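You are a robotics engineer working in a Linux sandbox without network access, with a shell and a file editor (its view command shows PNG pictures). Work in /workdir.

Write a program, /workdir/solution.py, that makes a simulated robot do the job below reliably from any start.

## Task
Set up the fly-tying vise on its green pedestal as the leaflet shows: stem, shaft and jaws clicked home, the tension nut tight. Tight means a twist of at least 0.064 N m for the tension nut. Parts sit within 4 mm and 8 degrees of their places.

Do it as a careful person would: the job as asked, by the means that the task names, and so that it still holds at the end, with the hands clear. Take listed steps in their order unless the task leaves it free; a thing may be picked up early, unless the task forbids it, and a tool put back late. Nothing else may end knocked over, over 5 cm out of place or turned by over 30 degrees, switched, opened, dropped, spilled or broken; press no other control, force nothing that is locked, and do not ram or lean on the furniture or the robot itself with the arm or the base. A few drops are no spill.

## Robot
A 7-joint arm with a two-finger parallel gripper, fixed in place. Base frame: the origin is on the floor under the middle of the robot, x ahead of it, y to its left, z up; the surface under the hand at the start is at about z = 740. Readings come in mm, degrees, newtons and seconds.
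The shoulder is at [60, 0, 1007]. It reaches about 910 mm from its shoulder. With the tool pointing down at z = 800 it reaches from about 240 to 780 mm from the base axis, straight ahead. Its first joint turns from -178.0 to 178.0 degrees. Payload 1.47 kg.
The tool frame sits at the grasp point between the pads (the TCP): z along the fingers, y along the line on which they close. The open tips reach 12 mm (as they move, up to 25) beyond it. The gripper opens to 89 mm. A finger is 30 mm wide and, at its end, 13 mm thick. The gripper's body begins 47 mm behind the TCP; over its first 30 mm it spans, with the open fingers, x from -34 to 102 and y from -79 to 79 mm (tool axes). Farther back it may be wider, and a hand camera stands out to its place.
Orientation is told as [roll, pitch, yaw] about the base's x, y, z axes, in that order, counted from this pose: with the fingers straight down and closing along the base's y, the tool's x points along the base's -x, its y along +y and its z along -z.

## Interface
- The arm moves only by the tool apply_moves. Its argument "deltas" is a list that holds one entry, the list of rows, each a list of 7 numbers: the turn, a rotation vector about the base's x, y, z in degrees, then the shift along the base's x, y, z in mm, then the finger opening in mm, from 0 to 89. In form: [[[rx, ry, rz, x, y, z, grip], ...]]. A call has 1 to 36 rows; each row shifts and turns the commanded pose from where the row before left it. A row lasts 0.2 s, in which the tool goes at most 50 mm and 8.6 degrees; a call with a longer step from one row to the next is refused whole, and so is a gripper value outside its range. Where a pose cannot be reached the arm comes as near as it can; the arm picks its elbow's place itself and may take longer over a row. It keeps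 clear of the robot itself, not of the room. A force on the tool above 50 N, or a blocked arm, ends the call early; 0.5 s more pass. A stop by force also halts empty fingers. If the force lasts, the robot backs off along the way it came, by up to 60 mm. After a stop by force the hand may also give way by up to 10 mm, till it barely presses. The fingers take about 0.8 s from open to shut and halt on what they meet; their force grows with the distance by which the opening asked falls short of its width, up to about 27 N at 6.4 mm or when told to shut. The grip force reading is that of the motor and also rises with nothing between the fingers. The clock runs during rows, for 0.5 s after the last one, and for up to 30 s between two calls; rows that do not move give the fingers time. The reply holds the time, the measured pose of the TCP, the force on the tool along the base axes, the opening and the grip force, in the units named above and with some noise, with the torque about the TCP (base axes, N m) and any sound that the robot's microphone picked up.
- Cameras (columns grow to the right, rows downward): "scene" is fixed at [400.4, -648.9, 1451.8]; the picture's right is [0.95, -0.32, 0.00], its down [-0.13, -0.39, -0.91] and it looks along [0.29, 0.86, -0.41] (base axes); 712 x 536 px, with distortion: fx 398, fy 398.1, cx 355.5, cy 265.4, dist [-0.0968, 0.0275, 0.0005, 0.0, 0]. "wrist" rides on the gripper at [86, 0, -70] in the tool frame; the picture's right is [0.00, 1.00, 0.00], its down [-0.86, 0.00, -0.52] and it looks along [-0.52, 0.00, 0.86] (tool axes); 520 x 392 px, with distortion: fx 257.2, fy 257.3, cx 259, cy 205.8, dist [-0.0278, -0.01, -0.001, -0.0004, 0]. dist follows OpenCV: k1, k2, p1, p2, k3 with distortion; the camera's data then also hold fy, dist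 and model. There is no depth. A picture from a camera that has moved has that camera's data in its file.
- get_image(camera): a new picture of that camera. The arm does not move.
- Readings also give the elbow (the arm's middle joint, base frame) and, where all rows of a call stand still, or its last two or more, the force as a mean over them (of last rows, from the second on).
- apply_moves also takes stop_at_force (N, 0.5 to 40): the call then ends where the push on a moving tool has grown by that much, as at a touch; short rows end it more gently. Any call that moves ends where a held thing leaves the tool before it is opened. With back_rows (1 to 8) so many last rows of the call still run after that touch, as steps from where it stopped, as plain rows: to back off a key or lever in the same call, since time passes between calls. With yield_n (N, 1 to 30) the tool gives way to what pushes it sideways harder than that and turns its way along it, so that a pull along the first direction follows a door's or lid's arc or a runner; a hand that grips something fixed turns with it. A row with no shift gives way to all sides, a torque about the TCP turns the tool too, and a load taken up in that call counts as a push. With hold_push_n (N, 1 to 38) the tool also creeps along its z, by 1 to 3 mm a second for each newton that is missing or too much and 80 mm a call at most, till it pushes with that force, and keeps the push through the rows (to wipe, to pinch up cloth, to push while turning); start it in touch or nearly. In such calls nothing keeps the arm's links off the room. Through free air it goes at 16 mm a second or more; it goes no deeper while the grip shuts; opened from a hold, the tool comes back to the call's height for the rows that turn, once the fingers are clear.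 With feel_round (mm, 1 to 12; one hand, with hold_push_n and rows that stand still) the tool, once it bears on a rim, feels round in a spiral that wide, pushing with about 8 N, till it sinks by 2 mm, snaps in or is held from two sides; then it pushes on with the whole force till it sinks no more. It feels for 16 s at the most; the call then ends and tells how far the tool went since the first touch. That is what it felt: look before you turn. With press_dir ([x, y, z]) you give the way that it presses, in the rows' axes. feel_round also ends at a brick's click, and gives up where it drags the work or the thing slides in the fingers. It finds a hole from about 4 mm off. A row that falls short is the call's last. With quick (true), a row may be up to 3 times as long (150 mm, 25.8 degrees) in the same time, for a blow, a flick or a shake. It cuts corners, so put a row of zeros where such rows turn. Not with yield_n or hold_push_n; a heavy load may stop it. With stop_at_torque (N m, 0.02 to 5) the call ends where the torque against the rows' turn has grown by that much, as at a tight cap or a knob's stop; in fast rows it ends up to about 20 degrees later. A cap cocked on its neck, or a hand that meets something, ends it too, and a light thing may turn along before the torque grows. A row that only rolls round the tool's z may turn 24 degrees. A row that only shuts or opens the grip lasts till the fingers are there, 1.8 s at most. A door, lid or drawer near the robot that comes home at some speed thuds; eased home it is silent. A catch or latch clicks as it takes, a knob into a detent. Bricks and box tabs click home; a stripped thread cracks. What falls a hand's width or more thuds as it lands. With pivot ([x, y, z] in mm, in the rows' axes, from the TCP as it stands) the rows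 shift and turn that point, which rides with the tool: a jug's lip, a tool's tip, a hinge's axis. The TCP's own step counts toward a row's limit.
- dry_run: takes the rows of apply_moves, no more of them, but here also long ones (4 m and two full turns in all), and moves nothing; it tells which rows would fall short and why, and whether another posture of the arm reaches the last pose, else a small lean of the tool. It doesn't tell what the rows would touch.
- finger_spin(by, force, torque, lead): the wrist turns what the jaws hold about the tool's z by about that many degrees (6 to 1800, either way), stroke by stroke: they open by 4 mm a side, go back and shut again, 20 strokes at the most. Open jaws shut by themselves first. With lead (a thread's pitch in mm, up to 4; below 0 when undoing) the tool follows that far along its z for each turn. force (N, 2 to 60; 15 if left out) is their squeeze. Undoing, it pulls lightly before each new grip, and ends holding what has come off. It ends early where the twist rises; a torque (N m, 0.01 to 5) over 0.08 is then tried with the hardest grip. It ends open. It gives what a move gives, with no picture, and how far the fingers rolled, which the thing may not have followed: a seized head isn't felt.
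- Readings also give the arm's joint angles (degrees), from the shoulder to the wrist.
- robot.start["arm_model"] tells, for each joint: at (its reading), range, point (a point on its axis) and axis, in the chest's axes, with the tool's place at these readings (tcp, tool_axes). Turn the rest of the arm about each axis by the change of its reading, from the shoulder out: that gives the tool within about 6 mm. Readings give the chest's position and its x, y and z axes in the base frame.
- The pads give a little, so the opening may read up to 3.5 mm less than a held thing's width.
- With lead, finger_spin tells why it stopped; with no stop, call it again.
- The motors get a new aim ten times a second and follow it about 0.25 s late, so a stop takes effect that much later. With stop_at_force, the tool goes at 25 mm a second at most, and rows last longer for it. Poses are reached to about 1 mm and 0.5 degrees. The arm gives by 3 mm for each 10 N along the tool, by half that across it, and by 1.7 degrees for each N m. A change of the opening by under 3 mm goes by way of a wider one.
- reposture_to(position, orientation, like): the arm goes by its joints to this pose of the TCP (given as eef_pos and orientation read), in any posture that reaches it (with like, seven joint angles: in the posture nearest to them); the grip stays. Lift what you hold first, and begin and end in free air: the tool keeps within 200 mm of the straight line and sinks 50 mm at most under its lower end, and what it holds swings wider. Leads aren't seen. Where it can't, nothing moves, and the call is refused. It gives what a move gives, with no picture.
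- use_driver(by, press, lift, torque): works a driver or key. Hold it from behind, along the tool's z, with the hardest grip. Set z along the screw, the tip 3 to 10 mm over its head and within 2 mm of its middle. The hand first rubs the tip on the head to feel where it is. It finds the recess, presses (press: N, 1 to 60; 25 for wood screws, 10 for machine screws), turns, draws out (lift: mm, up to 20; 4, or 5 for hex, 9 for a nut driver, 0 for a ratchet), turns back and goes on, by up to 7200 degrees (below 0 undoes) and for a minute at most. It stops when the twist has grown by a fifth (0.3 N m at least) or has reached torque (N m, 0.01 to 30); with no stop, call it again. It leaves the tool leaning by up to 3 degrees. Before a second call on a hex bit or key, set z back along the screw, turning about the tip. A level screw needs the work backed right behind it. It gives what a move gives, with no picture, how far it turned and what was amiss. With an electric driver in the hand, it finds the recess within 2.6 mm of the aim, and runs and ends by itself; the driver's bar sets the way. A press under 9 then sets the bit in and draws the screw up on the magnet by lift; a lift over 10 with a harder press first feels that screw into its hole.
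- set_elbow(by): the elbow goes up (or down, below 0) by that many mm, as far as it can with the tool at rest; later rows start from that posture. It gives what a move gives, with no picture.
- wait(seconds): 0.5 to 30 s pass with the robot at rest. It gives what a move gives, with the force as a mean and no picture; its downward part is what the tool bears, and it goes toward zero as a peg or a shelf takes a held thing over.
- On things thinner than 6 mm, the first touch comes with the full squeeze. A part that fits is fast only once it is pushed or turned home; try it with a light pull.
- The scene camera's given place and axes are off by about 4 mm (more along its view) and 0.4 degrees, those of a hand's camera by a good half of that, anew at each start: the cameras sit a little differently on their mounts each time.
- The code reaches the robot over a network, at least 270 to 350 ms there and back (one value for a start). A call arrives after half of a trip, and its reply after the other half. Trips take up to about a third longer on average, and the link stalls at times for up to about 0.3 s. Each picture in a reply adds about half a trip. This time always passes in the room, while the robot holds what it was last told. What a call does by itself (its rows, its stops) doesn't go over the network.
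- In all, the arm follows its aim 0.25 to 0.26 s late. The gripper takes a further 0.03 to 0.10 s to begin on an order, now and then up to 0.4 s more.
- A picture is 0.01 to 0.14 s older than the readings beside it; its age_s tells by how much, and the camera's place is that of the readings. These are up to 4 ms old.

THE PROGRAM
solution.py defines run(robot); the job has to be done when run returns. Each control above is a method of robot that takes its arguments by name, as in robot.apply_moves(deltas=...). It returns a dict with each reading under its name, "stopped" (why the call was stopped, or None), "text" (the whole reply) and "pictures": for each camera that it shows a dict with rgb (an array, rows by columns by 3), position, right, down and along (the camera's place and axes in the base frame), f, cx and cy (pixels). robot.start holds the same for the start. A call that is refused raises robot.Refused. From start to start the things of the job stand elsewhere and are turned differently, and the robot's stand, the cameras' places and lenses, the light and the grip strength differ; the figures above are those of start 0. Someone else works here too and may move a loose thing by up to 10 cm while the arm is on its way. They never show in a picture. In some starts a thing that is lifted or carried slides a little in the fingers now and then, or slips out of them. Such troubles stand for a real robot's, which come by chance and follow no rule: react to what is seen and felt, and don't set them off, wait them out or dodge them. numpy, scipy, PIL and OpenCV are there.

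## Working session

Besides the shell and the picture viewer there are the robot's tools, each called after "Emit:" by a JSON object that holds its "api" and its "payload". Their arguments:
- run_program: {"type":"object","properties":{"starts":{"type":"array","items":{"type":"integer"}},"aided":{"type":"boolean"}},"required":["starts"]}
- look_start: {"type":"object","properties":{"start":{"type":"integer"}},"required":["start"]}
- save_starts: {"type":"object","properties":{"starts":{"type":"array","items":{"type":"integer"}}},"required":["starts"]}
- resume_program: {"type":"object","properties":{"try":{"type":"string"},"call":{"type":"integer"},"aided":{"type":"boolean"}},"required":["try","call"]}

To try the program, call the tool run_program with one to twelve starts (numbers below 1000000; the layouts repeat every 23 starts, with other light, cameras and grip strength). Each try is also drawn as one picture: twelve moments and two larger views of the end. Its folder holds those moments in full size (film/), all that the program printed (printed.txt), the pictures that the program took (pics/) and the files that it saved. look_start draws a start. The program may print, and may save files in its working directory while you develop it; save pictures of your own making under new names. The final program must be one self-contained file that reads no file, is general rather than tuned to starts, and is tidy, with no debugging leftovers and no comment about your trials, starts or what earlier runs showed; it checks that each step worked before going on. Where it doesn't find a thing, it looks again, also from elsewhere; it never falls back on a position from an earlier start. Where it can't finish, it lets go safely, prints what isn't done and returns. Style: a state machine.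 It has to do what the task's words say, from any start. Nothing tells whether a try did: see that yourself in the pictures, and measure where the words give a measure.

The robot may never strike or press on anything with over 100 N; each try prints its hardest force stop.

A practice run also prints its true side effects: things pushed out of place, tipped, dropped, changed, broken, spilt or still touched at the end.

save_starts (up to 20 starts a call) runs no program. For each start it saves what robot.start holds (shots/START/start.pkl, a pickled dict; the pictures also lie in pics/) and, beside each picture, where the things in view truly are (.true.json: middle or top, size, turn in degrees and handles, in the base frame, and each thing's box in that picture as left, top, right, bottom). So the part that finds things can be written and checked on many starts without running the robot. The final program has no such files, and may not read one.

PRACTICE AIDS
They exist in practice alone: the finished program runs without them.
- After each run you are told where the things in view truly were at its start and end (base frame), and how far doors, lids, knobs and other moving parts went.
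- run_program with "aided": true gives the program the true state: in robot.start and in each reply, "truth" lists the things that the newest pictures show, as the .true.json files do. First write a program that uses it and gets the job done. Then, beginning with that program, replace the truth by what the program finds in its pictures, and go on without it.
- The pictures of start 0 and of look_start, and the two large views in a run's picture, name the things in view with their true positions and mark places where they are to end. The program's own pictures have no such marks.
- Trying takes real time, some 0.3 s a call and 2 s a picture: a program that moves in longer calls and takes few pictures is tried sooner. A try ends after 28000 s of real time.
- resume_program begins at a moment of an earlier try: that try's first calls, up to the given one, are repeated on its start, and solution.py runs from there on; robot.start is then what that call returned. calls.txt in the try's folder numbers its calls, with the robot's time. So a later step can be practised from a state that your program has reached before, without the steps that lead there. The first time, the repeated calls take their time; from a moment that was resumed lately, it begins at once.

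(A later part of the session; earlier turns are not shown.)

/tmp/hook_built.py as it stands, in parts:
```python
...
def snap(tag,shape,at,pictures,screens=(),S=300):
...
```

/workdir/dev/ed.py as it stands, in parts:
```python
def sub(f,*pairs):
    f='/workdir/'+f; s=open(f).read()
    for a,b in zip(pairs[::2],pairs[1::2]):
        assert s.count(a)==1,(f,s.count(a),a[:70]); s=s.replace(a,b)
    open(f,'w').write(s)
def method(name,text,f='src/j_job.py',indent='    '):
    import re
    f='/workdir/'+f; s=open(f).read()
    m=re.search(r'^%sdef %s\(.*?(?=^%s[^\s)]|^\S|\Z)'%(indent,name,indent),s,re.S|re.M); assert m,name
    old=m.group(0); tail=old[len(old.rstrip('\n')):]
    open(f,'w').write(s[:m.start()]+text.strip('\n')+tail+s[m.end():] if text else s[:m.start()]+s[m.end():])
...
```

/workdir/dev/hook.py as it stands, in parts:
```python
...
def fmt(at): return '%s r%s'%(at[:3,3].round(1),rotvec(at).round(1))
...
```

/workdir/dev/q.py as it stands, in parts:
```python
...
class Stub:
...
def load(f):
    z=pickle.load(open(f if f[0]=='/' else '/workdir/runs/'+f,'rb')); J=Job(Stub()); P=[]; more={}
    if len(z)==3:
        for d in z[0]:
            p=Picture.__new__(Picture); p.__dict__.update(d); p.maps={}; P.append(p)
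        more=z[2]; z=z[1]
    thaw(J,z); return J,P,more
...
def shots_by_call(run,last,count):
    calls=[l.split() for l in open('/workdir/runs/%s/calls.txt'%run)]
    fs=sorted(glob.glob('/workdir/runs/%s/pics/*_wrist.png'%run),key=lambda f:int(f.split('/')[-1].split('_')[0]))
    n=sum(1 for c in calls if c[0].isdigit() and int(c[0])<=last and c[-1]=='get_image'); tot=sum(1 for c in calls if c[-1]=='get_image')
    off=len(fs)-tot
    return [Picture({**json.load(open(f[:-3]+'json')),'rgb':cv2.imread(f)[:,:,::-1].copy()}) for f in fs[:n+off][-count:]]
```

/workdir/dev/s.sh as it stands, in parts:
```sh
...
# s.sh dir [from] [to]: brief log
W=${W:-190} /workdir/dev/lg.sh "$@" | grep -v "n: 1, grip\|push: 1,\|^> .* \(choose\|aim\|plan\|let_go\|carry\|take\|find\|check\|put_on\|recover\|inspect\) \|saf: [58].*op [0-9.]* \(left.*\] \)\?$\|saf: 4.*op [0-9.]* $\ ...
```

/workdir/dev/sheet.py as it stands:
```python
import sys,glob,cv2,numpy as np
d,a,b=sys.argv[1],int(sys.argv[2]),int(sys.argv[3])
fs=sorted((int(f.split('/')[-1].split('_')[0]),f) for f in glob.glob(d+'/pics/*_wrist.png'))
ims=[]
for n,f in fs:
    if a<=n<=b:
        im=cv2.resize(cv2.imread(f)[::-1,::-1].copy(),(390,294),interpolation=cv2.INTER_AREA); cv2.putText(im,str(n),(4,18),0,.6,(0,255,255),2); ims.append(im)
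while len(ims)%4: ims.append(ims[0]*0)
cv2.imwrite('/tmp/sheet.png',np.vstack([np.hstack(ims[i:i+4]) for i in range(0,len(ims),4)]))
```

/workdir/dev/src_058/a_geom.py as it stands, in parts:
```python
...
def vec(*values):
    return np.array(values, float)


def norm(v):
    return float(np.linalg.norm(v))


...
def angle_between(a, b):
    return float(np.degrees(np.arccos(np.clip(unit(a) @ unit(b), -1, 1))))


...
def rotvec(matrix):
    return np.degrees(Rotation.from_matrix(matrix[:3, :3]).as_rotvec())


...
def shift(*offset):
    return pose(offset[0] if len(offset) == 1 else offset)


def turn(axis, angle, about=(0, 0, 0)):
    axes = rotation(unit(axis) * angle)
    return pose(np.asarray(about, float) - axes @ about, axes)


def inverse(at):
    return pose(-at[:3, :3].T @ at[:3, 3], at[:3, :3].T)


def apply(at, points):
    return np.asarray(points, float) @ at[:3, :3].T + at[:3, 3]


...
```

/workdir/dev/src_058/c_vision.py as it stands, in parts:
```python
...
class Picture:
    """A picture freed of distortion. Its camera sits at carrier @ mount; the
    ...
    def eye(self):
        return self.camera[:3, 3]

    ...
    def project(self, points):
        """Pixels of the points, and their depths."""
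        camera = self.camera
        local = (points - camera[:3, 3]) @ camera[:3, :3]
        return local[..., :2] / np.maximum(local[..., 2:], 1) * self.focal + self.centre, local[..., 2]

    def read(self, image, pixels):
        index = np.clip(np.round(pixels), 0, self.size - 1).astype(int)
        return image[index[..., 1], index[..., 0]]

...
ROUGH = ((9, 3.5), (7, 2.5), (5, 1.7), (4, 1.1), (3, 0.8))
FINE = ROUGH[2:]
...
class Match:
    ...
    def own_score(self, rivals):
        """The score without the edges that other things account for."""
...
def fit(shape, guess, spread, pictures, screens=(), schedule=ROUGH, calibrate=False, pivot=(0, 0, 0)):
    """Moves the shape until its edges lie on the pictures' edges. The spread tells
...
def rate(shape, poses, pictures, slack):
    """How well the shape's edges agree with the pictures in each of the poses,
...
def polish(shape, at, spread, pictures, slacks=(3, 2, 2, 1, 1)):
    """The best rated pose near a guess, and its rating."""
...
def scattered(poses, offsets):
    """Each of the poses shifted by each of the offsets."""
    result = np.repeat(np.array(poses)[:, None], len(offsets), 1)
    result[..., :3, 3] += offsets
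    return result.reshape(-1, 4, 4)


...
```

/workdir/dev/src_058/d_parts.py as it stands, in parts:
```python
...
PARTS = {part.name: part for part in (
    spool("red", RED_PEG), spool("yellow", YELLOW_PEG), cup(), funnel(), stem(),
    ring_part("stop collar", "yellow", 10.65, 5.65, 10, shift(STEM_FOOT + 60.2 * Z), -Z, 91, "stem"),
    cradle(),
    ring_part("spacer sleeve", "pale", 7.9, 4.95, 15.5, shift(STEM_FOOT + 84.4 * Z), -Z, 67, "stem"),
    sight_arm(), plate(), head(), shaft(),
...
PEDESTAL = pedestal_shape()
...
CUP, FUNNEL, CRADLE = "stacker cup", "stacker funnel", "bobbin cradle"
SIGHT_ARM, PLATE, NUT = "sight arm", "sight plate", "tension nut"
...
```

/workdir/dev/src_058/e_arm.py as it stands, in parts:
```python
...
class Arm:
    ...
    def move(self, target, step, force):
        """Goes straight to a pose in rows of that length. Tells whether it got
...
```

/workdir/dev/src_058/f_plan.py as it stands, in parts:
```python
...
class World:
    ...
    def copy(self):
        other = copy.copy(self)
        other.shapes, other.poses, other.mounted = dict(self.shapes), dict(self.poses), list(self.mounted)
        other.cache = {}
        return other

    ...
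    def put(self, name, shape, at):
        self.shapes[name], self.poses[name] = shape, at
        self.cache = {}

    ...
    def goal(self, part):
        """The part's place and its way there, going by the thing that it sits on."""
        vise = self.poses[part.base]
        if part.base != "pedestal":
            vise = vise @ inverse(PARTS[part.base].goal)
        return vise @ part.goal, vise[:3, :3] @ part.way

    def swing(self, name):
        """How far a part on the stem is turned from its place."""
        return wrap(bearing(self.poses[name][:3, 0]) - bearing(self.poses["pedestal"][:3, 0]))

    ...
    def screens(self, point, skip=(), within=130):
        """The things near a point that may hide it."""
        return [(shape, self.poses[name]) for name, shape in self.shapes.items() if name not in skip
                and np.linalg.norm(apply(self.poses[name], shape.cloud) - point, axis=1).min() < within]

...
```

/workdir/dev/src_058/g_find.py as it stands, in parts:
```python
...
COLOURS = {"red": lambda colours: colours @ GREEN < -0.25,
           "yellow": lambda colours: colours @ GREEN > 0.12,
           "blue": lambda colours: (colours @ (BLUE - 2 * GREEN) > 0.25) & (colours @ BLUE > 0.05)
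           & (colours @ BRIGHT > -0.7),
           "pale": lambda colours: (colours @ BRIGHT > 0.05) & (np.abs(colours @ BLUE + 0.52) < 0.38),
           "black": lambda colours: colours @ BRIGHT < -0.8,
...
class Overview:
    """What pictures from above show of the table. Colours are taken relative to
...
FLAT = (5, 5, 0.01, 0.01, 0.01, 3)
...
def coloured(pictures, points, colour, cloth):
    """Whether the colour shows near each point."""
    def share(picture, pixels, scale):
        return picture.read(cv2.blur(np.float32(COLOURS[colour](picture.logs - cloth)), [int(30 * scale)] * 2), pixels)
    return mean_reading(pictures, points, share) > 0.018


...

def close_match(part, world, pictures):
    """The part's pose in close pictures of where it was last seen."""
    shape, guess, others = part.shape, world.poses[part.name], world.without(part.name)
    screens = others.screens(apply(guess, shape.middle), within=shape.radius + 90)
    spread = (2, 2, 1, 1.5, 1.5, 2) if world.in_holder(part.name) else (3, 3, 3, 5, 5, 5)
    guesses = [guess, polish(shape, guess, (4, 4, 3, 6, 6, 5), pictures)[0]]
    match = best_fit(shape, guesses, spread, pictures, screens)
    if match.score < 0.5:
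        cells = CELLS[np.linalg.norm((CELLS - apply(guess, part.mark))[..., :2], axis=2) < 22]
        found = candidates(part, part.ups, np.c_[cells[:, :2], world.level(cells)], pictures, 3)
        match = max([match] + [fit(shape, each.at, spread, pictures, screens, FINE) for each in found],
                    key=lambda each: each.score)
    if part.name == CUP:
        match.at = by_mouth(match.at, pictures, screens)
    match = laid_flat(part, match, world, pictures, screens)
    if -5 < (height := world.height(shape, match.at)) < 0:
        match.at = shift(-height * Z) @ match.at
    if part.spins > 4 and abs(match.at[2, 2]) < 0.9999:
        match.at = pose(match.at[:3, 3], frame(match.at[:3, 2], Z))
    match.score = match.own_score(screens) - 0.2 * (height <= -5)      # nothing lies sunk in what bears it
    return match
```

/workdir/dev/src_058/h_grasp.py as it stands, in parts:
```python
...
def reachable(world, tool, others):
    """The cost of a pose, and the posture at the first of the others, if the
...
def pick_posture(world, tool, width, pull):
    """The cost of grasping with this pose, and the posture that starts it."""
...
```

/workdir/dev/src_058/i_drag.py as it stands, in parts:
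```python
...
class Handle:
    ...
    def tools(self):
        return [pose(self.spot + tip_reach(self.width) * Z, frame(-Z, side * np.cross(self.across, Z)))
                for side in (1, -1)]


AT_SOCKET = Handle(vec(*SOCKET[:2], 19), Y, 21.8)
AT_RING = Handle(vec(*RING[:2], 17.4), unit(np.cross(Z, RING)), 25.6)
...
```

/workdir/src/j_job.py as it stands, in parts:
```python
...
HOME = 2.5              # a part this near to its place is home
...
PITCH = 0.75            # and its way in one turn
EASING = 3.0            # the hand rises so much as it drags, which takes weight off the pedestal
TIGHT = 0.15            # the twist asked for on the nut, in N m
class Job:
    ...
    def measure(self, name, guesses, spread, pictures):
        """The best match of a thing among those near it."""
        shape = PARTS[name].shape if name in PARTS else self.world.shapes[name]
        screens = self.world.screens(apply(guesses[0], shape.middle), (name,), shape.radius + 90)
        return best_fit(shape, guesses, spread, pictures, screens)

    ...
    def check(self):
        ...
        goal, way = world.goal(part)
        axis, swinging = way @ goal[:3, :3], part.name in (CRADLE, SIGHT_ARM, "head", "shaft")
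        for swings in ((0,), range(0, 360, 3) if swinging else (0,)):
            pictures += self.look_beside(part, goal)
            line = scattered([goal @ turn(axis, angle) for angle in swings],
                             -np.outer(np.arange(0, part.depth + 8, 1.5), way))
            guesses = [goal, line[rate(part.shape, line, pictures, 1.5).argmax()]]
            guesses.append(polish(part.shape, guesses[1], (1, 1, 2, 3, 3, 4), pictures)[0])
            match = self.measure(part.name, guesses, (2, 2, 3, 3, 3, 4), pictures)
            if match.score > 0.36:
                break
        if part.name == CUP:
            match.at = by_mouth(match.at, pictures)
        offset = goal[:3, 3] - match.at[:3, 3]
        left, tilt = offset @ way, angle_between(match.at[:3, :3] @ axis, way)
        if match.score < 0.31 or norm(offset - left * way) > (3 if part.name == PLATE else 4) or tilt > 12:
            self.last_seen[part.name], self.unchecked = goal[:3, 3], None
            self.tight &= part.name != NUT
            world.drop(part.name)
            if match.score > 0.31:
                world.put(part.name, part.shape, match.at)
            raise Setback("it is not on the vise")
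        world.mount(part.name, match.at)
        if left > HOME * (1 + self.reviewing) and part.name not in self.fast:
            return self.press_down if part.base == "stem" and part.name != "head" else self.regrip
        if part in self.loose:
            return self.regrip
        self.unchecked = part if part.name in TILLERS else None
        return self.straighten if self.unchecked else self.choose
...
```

```bash
cd /workdir/dev; cat > /tmp/t5.py <<'E'
exec(open('q.py').read())
def pics(run,ns): return [Picture({**json.load(open('/workdir/runs/%s/pics/%03d_wrist.json'%(run,n))),'rgb':cv2.imread('/workdir/runs/%s/pics/%03d_wrist.png'%(run,n))[:,:,::-1].copy()}) for n in ns]
run='058_start322'
P=pics(run,[689,695,698,701,704,709,711,714,716])
mount=np.eye(4)
for p in P: p.mount=mount
w=World(); at=shift(278,372,740)@turn(Z,170.6); w.put('pedestal',PEDESTAL,at)
for n in list(PARTS)[:7]: w.mount(n,at@PARTS[n].goal)
m=fit(PEDESTAL,at,FLAT,P,w.screens(at[:3,3],('pedestal',)),ROUGH+FINE,True); print(m.score,fmt(m.at),fmt(mount)); w.move('pedestal',m.at)
J=Job(Stub()); J.world=w
for n in ('stem','stop collar',CRADLE):
    m=J.measure(n,[w.poses[n]],(1.5,1.5,1,1,1,1),P[3:]); print(n,m.score,m.own_score(w.screens(m.at[:3,3],(n,)))); w.move(n,m.at)
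part=PARTS['spacer sleeve']; goal,way=w.goal(part)
for pictures in (P[3:6],P[3:]):
    line = scattered([goal], -np.outer(np.arange(0, part.depth + 8, 1.5), way))
    guesses = [goal, line[rate(part.shape, line, pictures, 1.5).argmax()]]
    guesses.append(polish(part.shape, guesses[1], (1, 1, 2, 3, 3, 4), pictures)[0])
    for g in guesses:
        m=J.measure(part.name,[g],(2,2,3,3,3,4),pictures); print(len(pictures),'%.2f own %.2f'%(m.score,m.own_score(w.screens(m.at[:3,3]))),(m.at-goal)[:3,3].round(1),rotvec(m.at@inverse(goal)).round())
m=J.measure(part.name,guesses,(2,2,3,3,3,4),pictures)
import os; os.chdir('/tmp'); snap('x',part.shape,m.at,pictures,w.screens(m.at[:3,3]),380)
E
OMP_NUM_THREADS=1 python /tmp/t5.py; cd /workdir/runs/058_start322;  python /workdir/dev/sheet.py . 719 800
```

```text
0.6528875152220013 [277.6 371.5 740. ] r[ -0.   -0.  170.5] [-0.4  0.3 -0.1] r[ 0.5 -0.2  0.3]
stem 0.5782256735825388 0.5017144437230997
stop collar 0.5324758854111665 0.20011097937094616
bobbin cradle 0.5355205490573204 0.35178475033862167
3 0.27 own 0.07 [-1.3 -0.5 -5.8] [-1. -0. -0.]
3 0.27 own 0.07 [-1.3 -0.5 -5.8] [-1. -0. -0.]
3 0.33 own 0.02 [ -1.2  -2.4 -13.1] [ -2.  -1. -12.]
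6 0.30 own 0.05 [-1.7 -0.4 -7.1] [-1.  3.  0.]
6 0.30 own 0.05 [-1.7 -0.4 -7.1] [-1.  3.  0.]
6 0.37 own 0.03 [ -1.9   1.8 -12.7] [3. 1. 6.]
```

View /tmp/f0000_x.jpg

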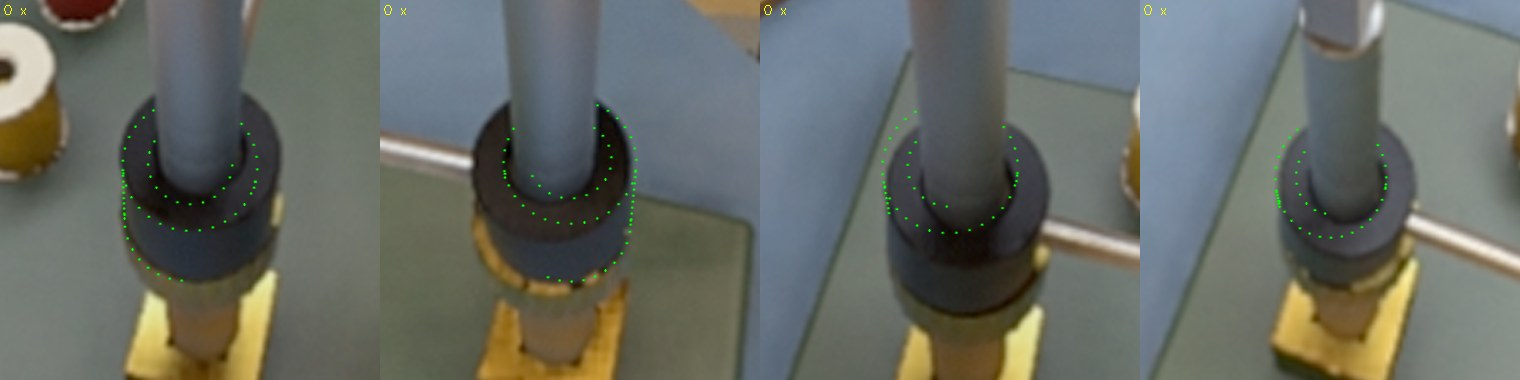

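```bash
cd /workdir/dev; cat > t_chk.py <<'E'
exec(open('q.py').read())
import re,os
names=list(PARTS)
def look(J,part,pictures):
    w=J.world; goal,way=w.goal(part); axis=way@goal[:3,:3]
    line = scattered([goal], -np.outer(np.arange(0, part.depth + 8, 1.5), way))
    guesses = [goal, line[rate(part.shape, line, pictures, 1.5).argmax()]]
    guesses.append(polish(part.shape, guesses[1], (1, 1, 2, 3, 3, 4), pictures)[0])
    m=J.measure(part.name,guesses,(2,2,3,3,3,4),pictures)
    o=goal[:3,3]-m.at[:3,3]; left=o@way
    own=m.own_score(w.screens(apply(m.at,part.shape.middle),(part.name,),part.shape.radius+20))
    return m,'%.2f %.2f %.1f %.1f %.0f'%(m.score,own,left,norm(o-left*way),angle_between(m.at[:3,:3]@axis,way))
for run in sys.argv[1:]:
    lines=open('/workdir/runs/%s/log.txt'%run).read().split('\n')
    heads=[k for k,l in enumerate(lines) if l.startswith('>')]
    for a,b in zip(heads,heads[1:]):
        m=re.match(r'> (\d+) check (.*) cpu',lines[a])
        if not m or not os.path.exists('/workdir/runs/%s/ck%04d.pkl'%(run,int(m[1]))): continue
        n,name=int(m[1]),m[2]; end=int(lines[b].split()[1]); ms=[l for l in lines[a:b] if l.startswith(' measure')]
        mine=[l for l in ms if l.startswith(' measure '+name+' ')]
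        if len(mine)!=1 or not ms[0].startswith(' measure pedestal'): continue
        k=int(mine[0].split()[-1]); total=sum(int(l.split()[-1]) for l in ms)
        P=shots_by_call(run,end,total); mount=np.eye(4)
        for p in P: p.mount=mount
        J,_,_=load('%s/ck%04d.pkl'%(run,n)); w=J.world; at=w.poses['pedestal']
        f=fit(PEDESTAL,at,FLAT,P,w.screens(at[:3,3],('pedestal',)),ROUGH+FINE,True); w.move('pedestal',f.at)
        part=PARTS[name]; mt,s=look(J,part,P[-k:]); print('POS',name.replace(' ','_'),s,mine[0][len(name)+10:len(name)+14],run,n,flush=True)
        w.mount(name,mt.at)
        nxt=names.index(name)+1
        if nxt<len(names) and names[nxt] not in w.mounted and nxt not in(1,2,4):
            print('NEG',names[nxt].replace(' ','_'),look(J,PARTS[names[nxt]],P[-k:])[1],'-',run,n,flush=True)
E
cd /workdir/runs; R=($(ls -d 056_*)); cd ../dev; (OMP_NUM_THREADS=1 timeout 400 python t_chk.py ${R[@]:0:6} > /tmp/c1.txt 2>&1 &) ; OMP_NUM_THREADS=1 timeout 400 python t_chk.py ${R[@]:6:6} > /tmp/c2.txt 2>&1; sleep 5; cat > /tmp/sum.py <<'E'
import collections
d=collections.defaultdict(list)
for f in('/tmp/c1.txt','/tmp/c2.txt'):
    for l in open(f):
        t=l.split()
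        if t[0] in('POS','NEG'): d[t[1],t[0]].append([float(x) for x in t[2:7]])
        else: print(l,end='')
import numpy as np
for k in sorted(d):
    a=np.array(d[k])
    if k[1]=='POS': print(k,len(a),'score',np.sort(a[:,0])[:3],'own',np.sort(a[:,1])[:3],'left',np.sort(a[:,2])[:3])
    else:
        ok=a[(a[:,3]<4)&(a[:,4]<12)]; print(k,len(a),'max',a[:,0].max(),a[:,1].max(),'passing',ok[ok[:,0]>.25][:,:3].tolist())
E
python /tmp/sum.py
```

```text
('bobbin_cradle', 'NEG') 12 max 0.0 0.0 passing []
('bobbin_cradle', 'POS') 24 score [0. 0. 0.] own [0. 0. 0.] left [0. 0. 0.]
('crank', 'NEG') 12 max 0.0 0.0 passing []
('crank', 'POS') 12 score [0. 0. 0.] own [0. 0. 0.] left [0. 0. 0.]
('head', 'NEG') 12 max 0.0 0.0 passing []
('head', 'POS') 24 score [0. 0. 0.] own [0. 0. 0.] left [0. 0. 0.]
('jaws', 'NEG') 12 max 0.0 0.0 passing []
('jaws', 'POS') 13 score [0. 0. 0.] own [0. 0. 0.] left [0. 0. 0.]
('red_spool', 'POS') 12 score [0. 0. 0.] own [0. 0. 0.] left [0. 0. 0.]
('shaft', 'NEG') 12 max 0.0 0.0 passing []
('shaft', 'POS') 12 score [0. 0. 0.] own [0. 0. 0.] left [0. 0. 0.]
('sight_arm', 'NEG') 12 max 0.0 0.0 passing []
('sight_arm', 'POS') 12 score [0. 0. 0.] own [0. 0. 0.] left [0. 0. 0.]
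('sight_plate', 'NEG') 12 max 0.0 0.0 passing []
('sight_plate', 'POS') 24 score [0. 0. 0.] own [0. 0. 0.] left [0. 0. 0.]
('spacer_sleeve', 'NEG') 12 max 0.0 0.0 passing []
('spacer_sleeve', 'POS') 12 score [0. 0. 0.] own [0. 0. 0.] left [0. 0. 0.]
('stacker_cup', 'POS') 12 score [0. 0. 0.] own [0. 0. 0.] left [0. 0. 0.]
('stacker_funnel', 'NEG') 12 max 0.0 0.0 passing []
('stacker_funnel', 'POS') 24 score [0. 0. 0.] own [0. 0. 0.] left [0. 0. 0.]
('stem', 'POS') 12 score [0. 0. 0.] own [0. 0. 0.] left [0. 0. 0.]
('stop_collar', 'NEG') 12 max 0.0 0.0 passing []
('stop_collar', 'POS') 12 score [0. 0. 0.] own [0. 0. 0.] left [0. 0. 0.]
('tension_nut', 'NEG') 12 max 0.0 0.0 passing []
('tension_nut', 'POS') 12 score [0. 0. 0.] own [0. 0. 0.] left [0. 0. 0.]
('washer', 'NEG') 12 max 0.0 0.0 passing []
('washer', 'POS') 12 score [0. 0. 0.] own [0. 0. 0.] left [0. 0. 0.]
('yellow_spool', 'POS') 12 score [0. 0. 0.] own [0. 0. 0.] left [0. 0. 0.]
```

View /workdir/runs/058_start323/film.png

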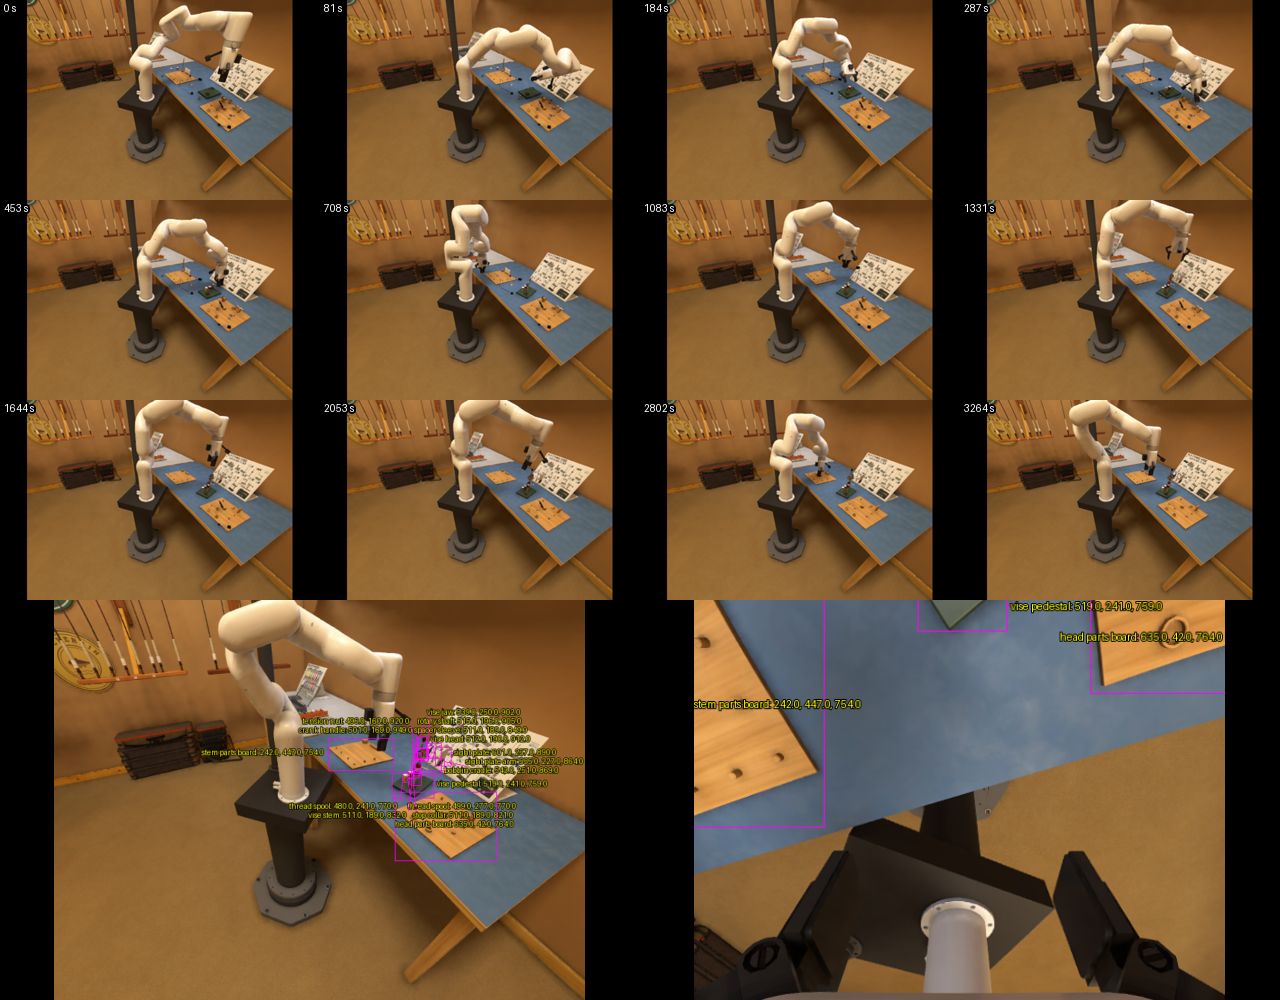

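```bash
cd /workdir/runs; for d in 052_start141 053* 054* 055* 056_start208 056_start209 057_start230 057_start234 058_start312; do echo $d $(ls $d/pics 2>/dev/null | wc -l) $(grep -c get_image $d/calls.txt); done; head -5 /tmp/c1.txt; cd /workdir/dev; cat > /tmp/last.py <<'E'
import sys,glob,cv2,numpy as np
rows=[]
for d in sys.argv[1:]:
    fs=sorted((int(f.split('/')[-1].split('_')[0]),f) for f in glob.glob(d+'/pics/*_wrist.png'))
    ims=[]
    for n,f in [fs[k] for k in (-23,-17,-16,-13,-6)]:
        im=cv2.resize(cv2.imread(f)[::-1,::-1].copy(),(390,294),interpolation=cv2.INTER_AREA); cv2.putText(im,d[-3:]+' '+str(n),(4,18),0,.6,(0,255,255),2); ims.append(im)
    rows.append(np.hstack(ims))
cv2.imwrite('/tmp/sheet.png',np.vstack(rows))
E
python /tmp/last.py ../runs/058_start323 ../runs/058_start314 ../runs/058_start317
```

```text
052_start141 0 565
053_start144 0 293
054_start144 0 275
055_start144 0 277
056_start208 0 393
056_start209 0 333
057_start230 1132 564
057_start234 1016 506
058_start312 622 309
POS red_spool 0.00 0.00 0.0 0.0 0 0.69 056_start208 86
POS yellow_spool 0.00 0.00 0.0 0.0 0 0.65 056_start208 137
POS stacker_cup 0.00 0.00 0.0 0.0 0 0.60 056_start208 184
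NEG stacker_funnel 0.00 0.00 0.0 0.0 0 - 056_start208 184
POS stacker_funnel 0.00 0.00 0.0 0.0 0 0.61 056_start208 228
```

View /tmp/sheet.png

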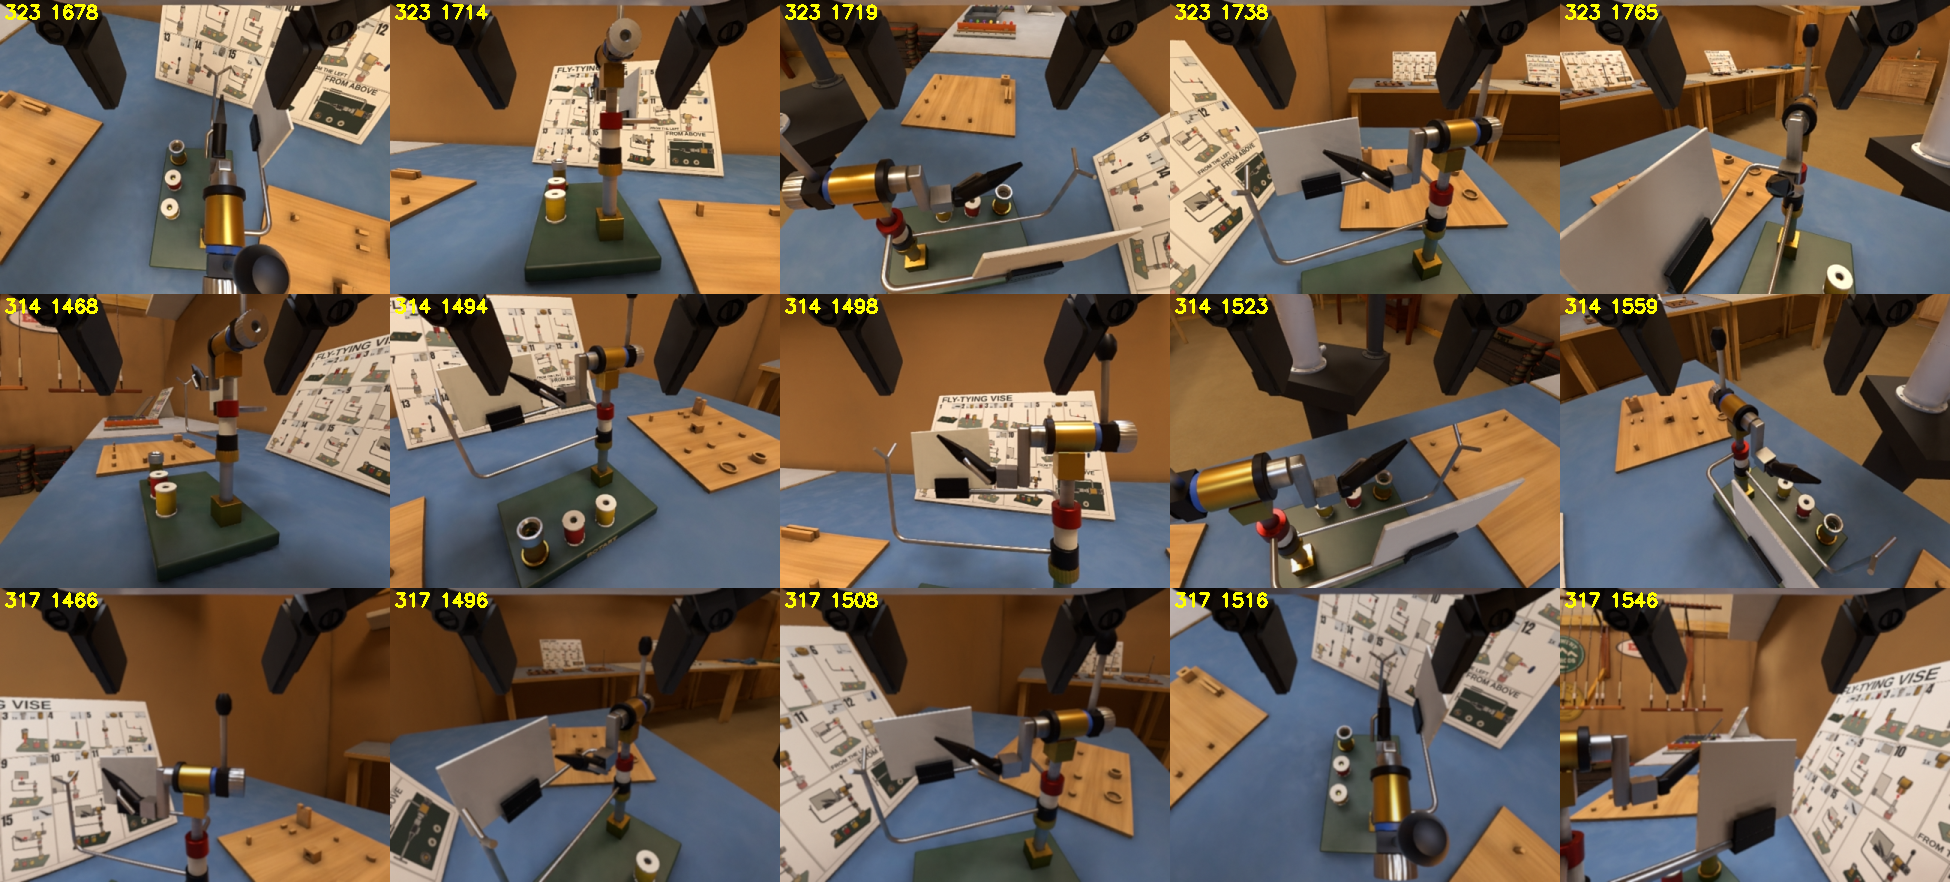

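```bash
cd /workdir/runs; R=($(ls -d 057_*)); cd ../dev; (OMP_NUM_THREADS=1 timeout 500 python t_chk.py ${R[@]:0:3} > /tmp/c1.txt 2>&1 &) ; OMP_NUM_THREADS=1 timeout 500 python t_chk.py ${R[@]:3:3} > /tmp/c2.txt 2>&1; while pgrep -f t_chk.py >/dev/null; do sleep 2; done; python /tmp/sum.py; grep -h POS /tmp/c?.txt | awk '$3<0.42 || $4<0.2'
```

```text
('bobbin_cradle', 'NEG') 6 max 0.31 0.27 passing [[0.27, 0.08, -11.5], [0.31, 0.1, -10.7]]
('bobbin_cradle', 'POS') 8 score [0.38 0.44 0.49] own [0.29 0.35 0.37] left [-2.7 -1.9 -0.2]
('crank', 'NEG') 5 max 0.21 0.11 passing []
('crank', 'POS') 6 score [0.59 0.63 0.63] own [0.44 0.48 0.49] left [-0.8  0.   0.3]
('head', 'NEG') 7 max 0.22 0.22 passing []
('head', 'POS') 9 score [0.53 0.62 0.62] own [0.46 0.47 0.52] left [-0.9 -0.8 -0.7]
('jaws', 'NEG') 5 max 0.3 0.28 passing [[0.3, 0.26, 2.6]]
('jaws', 'POS') 6 score [0.54 0.59 0.59] own [0.5  0.53 0.53] left [1.1 1.8 1.8]
('red_spool', 'POS') 6 score [0.6  0.66 0.67] own [0.59 0.66 0.66] left [-0.6 -0.3 -0.2]
('shaft', 'NEG') 6 max 0.27 0.27 passing []
('shaft', 'POS') 6 score [0.43 0.47 0.47] own [0.34 0.35 0.39] left [-0.5  0.3  0.5]
('sight_arm', 'NEG') 6 max 0.21 0.21 passing []
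('sight_arm', 'POS') 6 score [0.52 0.64 0.65] own [0.48 0.58 0.59] left [0.1 0.7 1.1]
('sight_plate', 'NEG') 6 max 0.27 0.2 passing [[0.26, 0.16, 7.0]]
('sight_plate', 'POS') 11 score [0.22 0.42 0.48] own [0.15 0.38 0.45] left [-0.6 -0.3  0. ]
('spacer_sleeve', 'NEG') 6 max 0.46 0.08 passing [[0.46, 0.03, -14.3], [0.45, 0.04, -7.6], [0.42, 0.07, -11.7], [0.33, 0.08, -5.9], [0.43, 0.04, -9.9]]
('spacer_sleeve', 'POS') 6 score [0.63 0.64 0.66] own [0.37 0.42 0.43] left [0.5 0.8 0.8]
('stacker_cup', 'POS') 6 score [0.56 0.56 0.57] own [0.46 0.49 0.51] left [-1.1 -1.1 -1. ]
('stacker_funnel', 'NEG') 6 max 0.32 0.04 passing [[0.3, 0.04, -14.4], [0.32, 0.03, -14.3], [0.29, 0.02, -14.3], [0.26, 0.02, -13.9], [0.32, 0.02, -13.5], [0.3, 0.02, -14.3]]
('stacker_funnel', 'POS') 9 score [0.44 0.57 0.57] own [0.34 0.4  0.43] left [-0.5 -0.2 -0.2]
('stem', 'POS') 6 score [0.51 0.61 0.65] own [0.46 0.57 0.6 ] left [-1.1 -0.5 -0.3]
('stop_collar', 'NEG') 6 max 0.25 0.23 passing []
('stop_collar', 'POS') 6 score [0.52 0.56 0.6 ] own [0.49 0.51 0.57] left [-0.6 -0.5 -0.1]
('tension_nut', 'NEG') 6 max 0.27 0.22 passing []
('tension_nut', 'POS') 5 score [0.45 0.47 0.53] own [0.29 0.37 0.43] left [-1.4 -1.3 -1.1]
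('washer', 'NEG') 6 max 0.5 0.14 passing [[0.31, 0.01, -3.3], [0.5, 0.09, -1.4], [0.33, 0.14, -1.3]]
('washer', 'POS') 5 score [0.46 0.49 0.51] own [0.17 0.2  0.23] left [-1.5 -0.3  0.2]
('yellow_spool', 'POS') 6 score [0.56 0.62 0.64] own [0.56 0.57 0.59] left [-0.2 -0.   0. ]
POS washer 0.46 0.17 0.8 0.3 2 0.59 057_start243 988
POS bobbin_cradle 0.38 0.29 -2.7 1.3 4 0.39 057_start243 1458
POS sight_plate 0.22 0.15 8.2 4.2 5 0.70 057_start246 2205
```

```bash
cd /workdir/dev; cat > /tmp/t6.py <<'E'
exec(open('q.py').read())
T={312:(473,247,-60.5),313:(415,239,115.5),314:(457,344,-48),315:(467,185,-56),316:(407,454,-86),317:(500,379,-104.5),318:(299,333,134.5),319:(452,-47,-87.5),320:(565,12,143),321:(423,314,-92),322:(278,372,170.5),323:(519,241,-118)}
for s,(x,y,a) in T.items():
    fs=sorted(glob.glob('/workdir/runs/058_start%d/pics/*_wrist.png'%s),key=lambda f:int(f.split('/')[-1].split('_')[0]))
    def pic(f): return Picture({**json.load(open(f[:-3]+'json')),'rgb':cv2.imread(f)[:,:,::-1].copy()})
    cloth=Overview([pic(f) for f in fs[1:16]]).cloth
    at=shift(x,y,740)@turn(Z,a); part=PARTS['washer']; spot=apply(at@part.goal,part.mark); out=[]
    for f in fs[150:]:
        j=json.load(open(f[:-3]+'json')); d=spot-j['position']
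        if norm(d)<190 and angle_between(d,j['along'])<33:
            p=pic(f); scale=p.focal[0]/norm(d)
            v=p.read(cv2.blur(np.float32(COLOURS['blue'](p.logs-cloth)),[int(30*scale)]*2),p.project(spot)[0]); out.append('%d'%round(1000*v))
    print(s,' '.join(out))
E
OMP_NUM_THREADS=1 python /tmp/t6.py
```

```text
312 0 0 0 0 0 51 0 0 0 0 0 0 0 0 0 0 0 0 0 0 0 0 0 0 0 0 0 0 0 0 0 15 0 77 66 76 53 73 116 23 26 0 40 66 57 84 65 0 77 14 84 0 73 92 69 5 0 1 39 0 0 0 37 2 44 0 22 92 10 0 58 51 0 0 23 4 0
313 0 0 0 0 0 0 0 0 0 0 0 0 0 0 0 0 0 0 0 0 0 0 0 0 0 0 0 0 0 0 0 0 0 0 0 0 43 131 141 124 70 3 59 129 44 0 14 42 95 44 61 57 83 20 19 0 34 85 88 0 85 41 3 0 12 0 51 4 0 18 90 28 18 107 13 0 44 0
314 0 0 0 0 0 0 0 0 0 0 0 0 0 0 0 0 0 0 0 0 0 0 0 0 0 0 0 0 10 64 83 43 4 25 21 0 88 0 62 32 29 3 16 61 8 107 26 75 65 14 13 0 0 0 0 0 0 39 6 0 12 96 0 7 53 24 2 24 33 52 78 13 31 6 0 8 65 0
315 0 0 0 0 0 0 0 0 0 0 0 0 0 0 0 0 0 0 0 0 0 0 0 0 0 0 0 0 0 0 0 0 0 0 0 0 0 0 0 0 0 0 0 0 0 0 0 0 62 38 27 121 103 109 28 45 0 22 50 65 23 87 90 49 6 118 11 76 32 6 0 0 28 0 0 0 114 0 0 0 10 0 0 4 104 12 10 88 20 55 108 12 18 0 6 100 22 0
316 0 0 0 0 0 0 0 0 0 0 0 0 0 0 0 0 0 0 0 0 0 0 0 0 0 0 0 29 24 84 31 69 63 21 94 4 96 0 62 87 55 53 2 50 0 12 0 58 76 50 0 48 0 16 13 0 1 15 45 1 10 46 44 21 0 15 11 6 17 0 0 10 0 11 0
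317 0 0 0 0 0 0 0 0 0 0 0 0 0 0 0 0 0 0 0 0 0 0 0 0 0 0 0 0 0 0 0 0 0 0 0 0 0 0 0 0 0 0 1 13 0 73 12 37 59 2 50 21 18 12 0 4 58 49 74 25 3 15 0 78 36 63 22 2 0 42 34 54 36 5 17 0 2 14 72 63 31 0 63 4 1 0 0 11 0 0 10 0 29 8 40 1 2 0 26 1 57 0 6 8 0 13 0
318 0 0 0 0 0 0 0 0 0 0 0 0 0 0 0 0 0 0 0 0 0 0 0 0 0 27 3 94 0 0 22 83 25 8 11 6 93 51 2 49 55 0 2 9 5 60 86 2 25 24 0 23 0 15 0 3 15 17 34 61 0 4 14 50 3 20 0 102 20 0
319 0 0 4 0 0 0 0 0 0 0 0 0 0 0 0 0 0 0 0 0 0 0 0 0 0 0 9 0 0 0 0 0 0 0 0 0 0 33 1 10 36 102 83 39 50 0 108 0 78 94 49 66 58 78 0 11 35 88 88 40 96 0 0 58 0 37 0 49 0 12 29 43 41 0 29 1 52 6
320 0 0 0 0 0 0 0 0 0 0 0 0 0 0 0 0 0 0 0 0 0 0 0 0 0 0 0 0 0 0 0 0 21 29 90 1 45 43 0 86 35 19 21 11 62 45 78 76 23 40 7 9 33 17 41 91 48 40 0 82 24 17 0 23 27 12 19 37 52 20 28 23 17 0 0 49 15 24 27 0
321 0 0 0 0 0 0 0 0 0 0 0 0 0 0 0 0 0 0 0 0 0 0 0 0 0 0 0 2 0 0 0 0 0 0 0 0 0 0 0 0 0 0 0 0 153 32 44 0 82 50 38 0 15 103 6 47 36 24 47 33 28 4 15 0 50 59 44 0 2 6 12 0 0 0 6 9 7 20 41 36 11 1 2 0 11 60 6 0 0
322 0 0 0 0 2 0 0 0 0 0 0 0 0 0 0 0 0 0 0 0 0 0 0 0 0 0 0 0 0 0 0 0 0 0 0 0 0 0 0 14 78 11 41 24 22 107 44 105 30 42 26 88 22 0 5 0 39 83 30 0 85 41 6 3 0 60 91 26 0 7 105 0 23 3 0 10 0 0 0 15 0 16 7 63 112 19 28 36 17 0 16 73 6 0 5 54 0 2 14 38 45 0
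323 0 0 0 0 0 0 0 0 0 0 0 0 0 0 0 0 0 0 0 0 0 0 0 0 0 0 0 0 0 0 0 0 0 0 0 0 0 0 0 20 103 124 23 48 93 29 83 28 8 0 81 62 29 14 71 65 0 106 25 68 24 64 0 0 66 0 66 0 69 0 0 0 62 0 0 73 0 0 0 64 0 88 0 18 0 1 8 100 33 35 17 14 9 0 19 0 10 15 16 0
```

```bash
cd /workdir; cat > /tmp/e3.py <<'E'
exec(open('/workdir/dev/ed.py').read())
sub('src/j_job.py',
'''            match = self.measure(part.name, guesses, (2, 2, 3, 3, 3, 4), pictures)
            if match.score > 0.36:
                break
''','''            match = self.measure(part.name, guesses, (2, 2, 3, 3, 3, 4), pictures)
            seen = is_genuine(part, match, world, pictures)
            if seen and match.score > 0.36:
                break
''',
'''        if match.score < 0.31 or norm(offset - left * way) > (3 if part.name == PLATE else 4) or tilt > 12:
''','''        if not seen or left < -2 * HOME or norm(offset - left * way) > (3 if part.name == PLATE else 4) or tilt > 12:
''',
'''            if match.score > 0.31:
''','''            if seen:
''')
sub('src/g_find.py','''def close_match(part, world, pictures):''','''def is_genuine(part, match, world, pictures):
    """Whether a match on the vise is the part itself, not the edges of those round it.
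    The washer has few edges of its own, so its colour must show as well."""
    mark = apply(match.at, part.mark)
    if part.name == "washer" and not any(coloured([each], mark[None], part.colour, world.cloth) for each in pictures):
        return False
    return match.score > 0.33 and match.own_score(world.screens(mark, (part.name,), part.shape.radius + 20)) > 0.11


def close_match(part, world, pictures):''')
E
python /tmp/e3.py; cd dev; cat > /tmp/t7.py <<'E'
exec(open('q.py').read())
for handle,nm in((AT_SOCKET,'S'),(AT_RING,'R')):
  for a in (0,60):
    out=''
    for r in range(300,700,4):
        w=World(); at=shift(60+r,0,740)@turn(Z,a); at=shift((vec(60+r,0,0)-apply(at,handle.spot))*(1,1,0))@at; w.put('pedestal',PEDESTAL,at)
        n=sum(bool(reachable(w,at@t,[at@handle.swing(12)@t]) and pick_posture(w,at@t,handle.width,np.zeros(3))) for t in handle.tools())
        out+=str(n)
    print(nm,a,out)
E
OMP_NUM_THREADS=1 python /tmp/t7.py; cd ../runs/058_start321; awk '$1>=200 && $1<=420 && $4=="wait"' calls.txt; grep wait ../058_start319/calls.txt; ls film
```

```text
S 0 1222222222222222112222222222222222222222222222222222222222222222222222222222222222222222222222222222
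S 60 0000002222222222222222022222222222222222222222222222222222222222222222222222222222222222222222222222
R 0 2222222222222222222222220022222222222222222222222222222222222222222222222222222222222222222222222222
R 60 2222022222222222222222220022222222222222222222222222222222222222222222222222222222222222222222222000
309 580.7 s wait
231 446.9 s wait
238 465.4 s wait
476 924.3 s wait
00_0s.png
01_75s.png
02_143s.png
03_230s.png
04_359s.png
05_596s.png
06_824s.png
07_1128s.png
08_1398s.png
09_1721s.png
10_2036s.png
11_2476s.png
```

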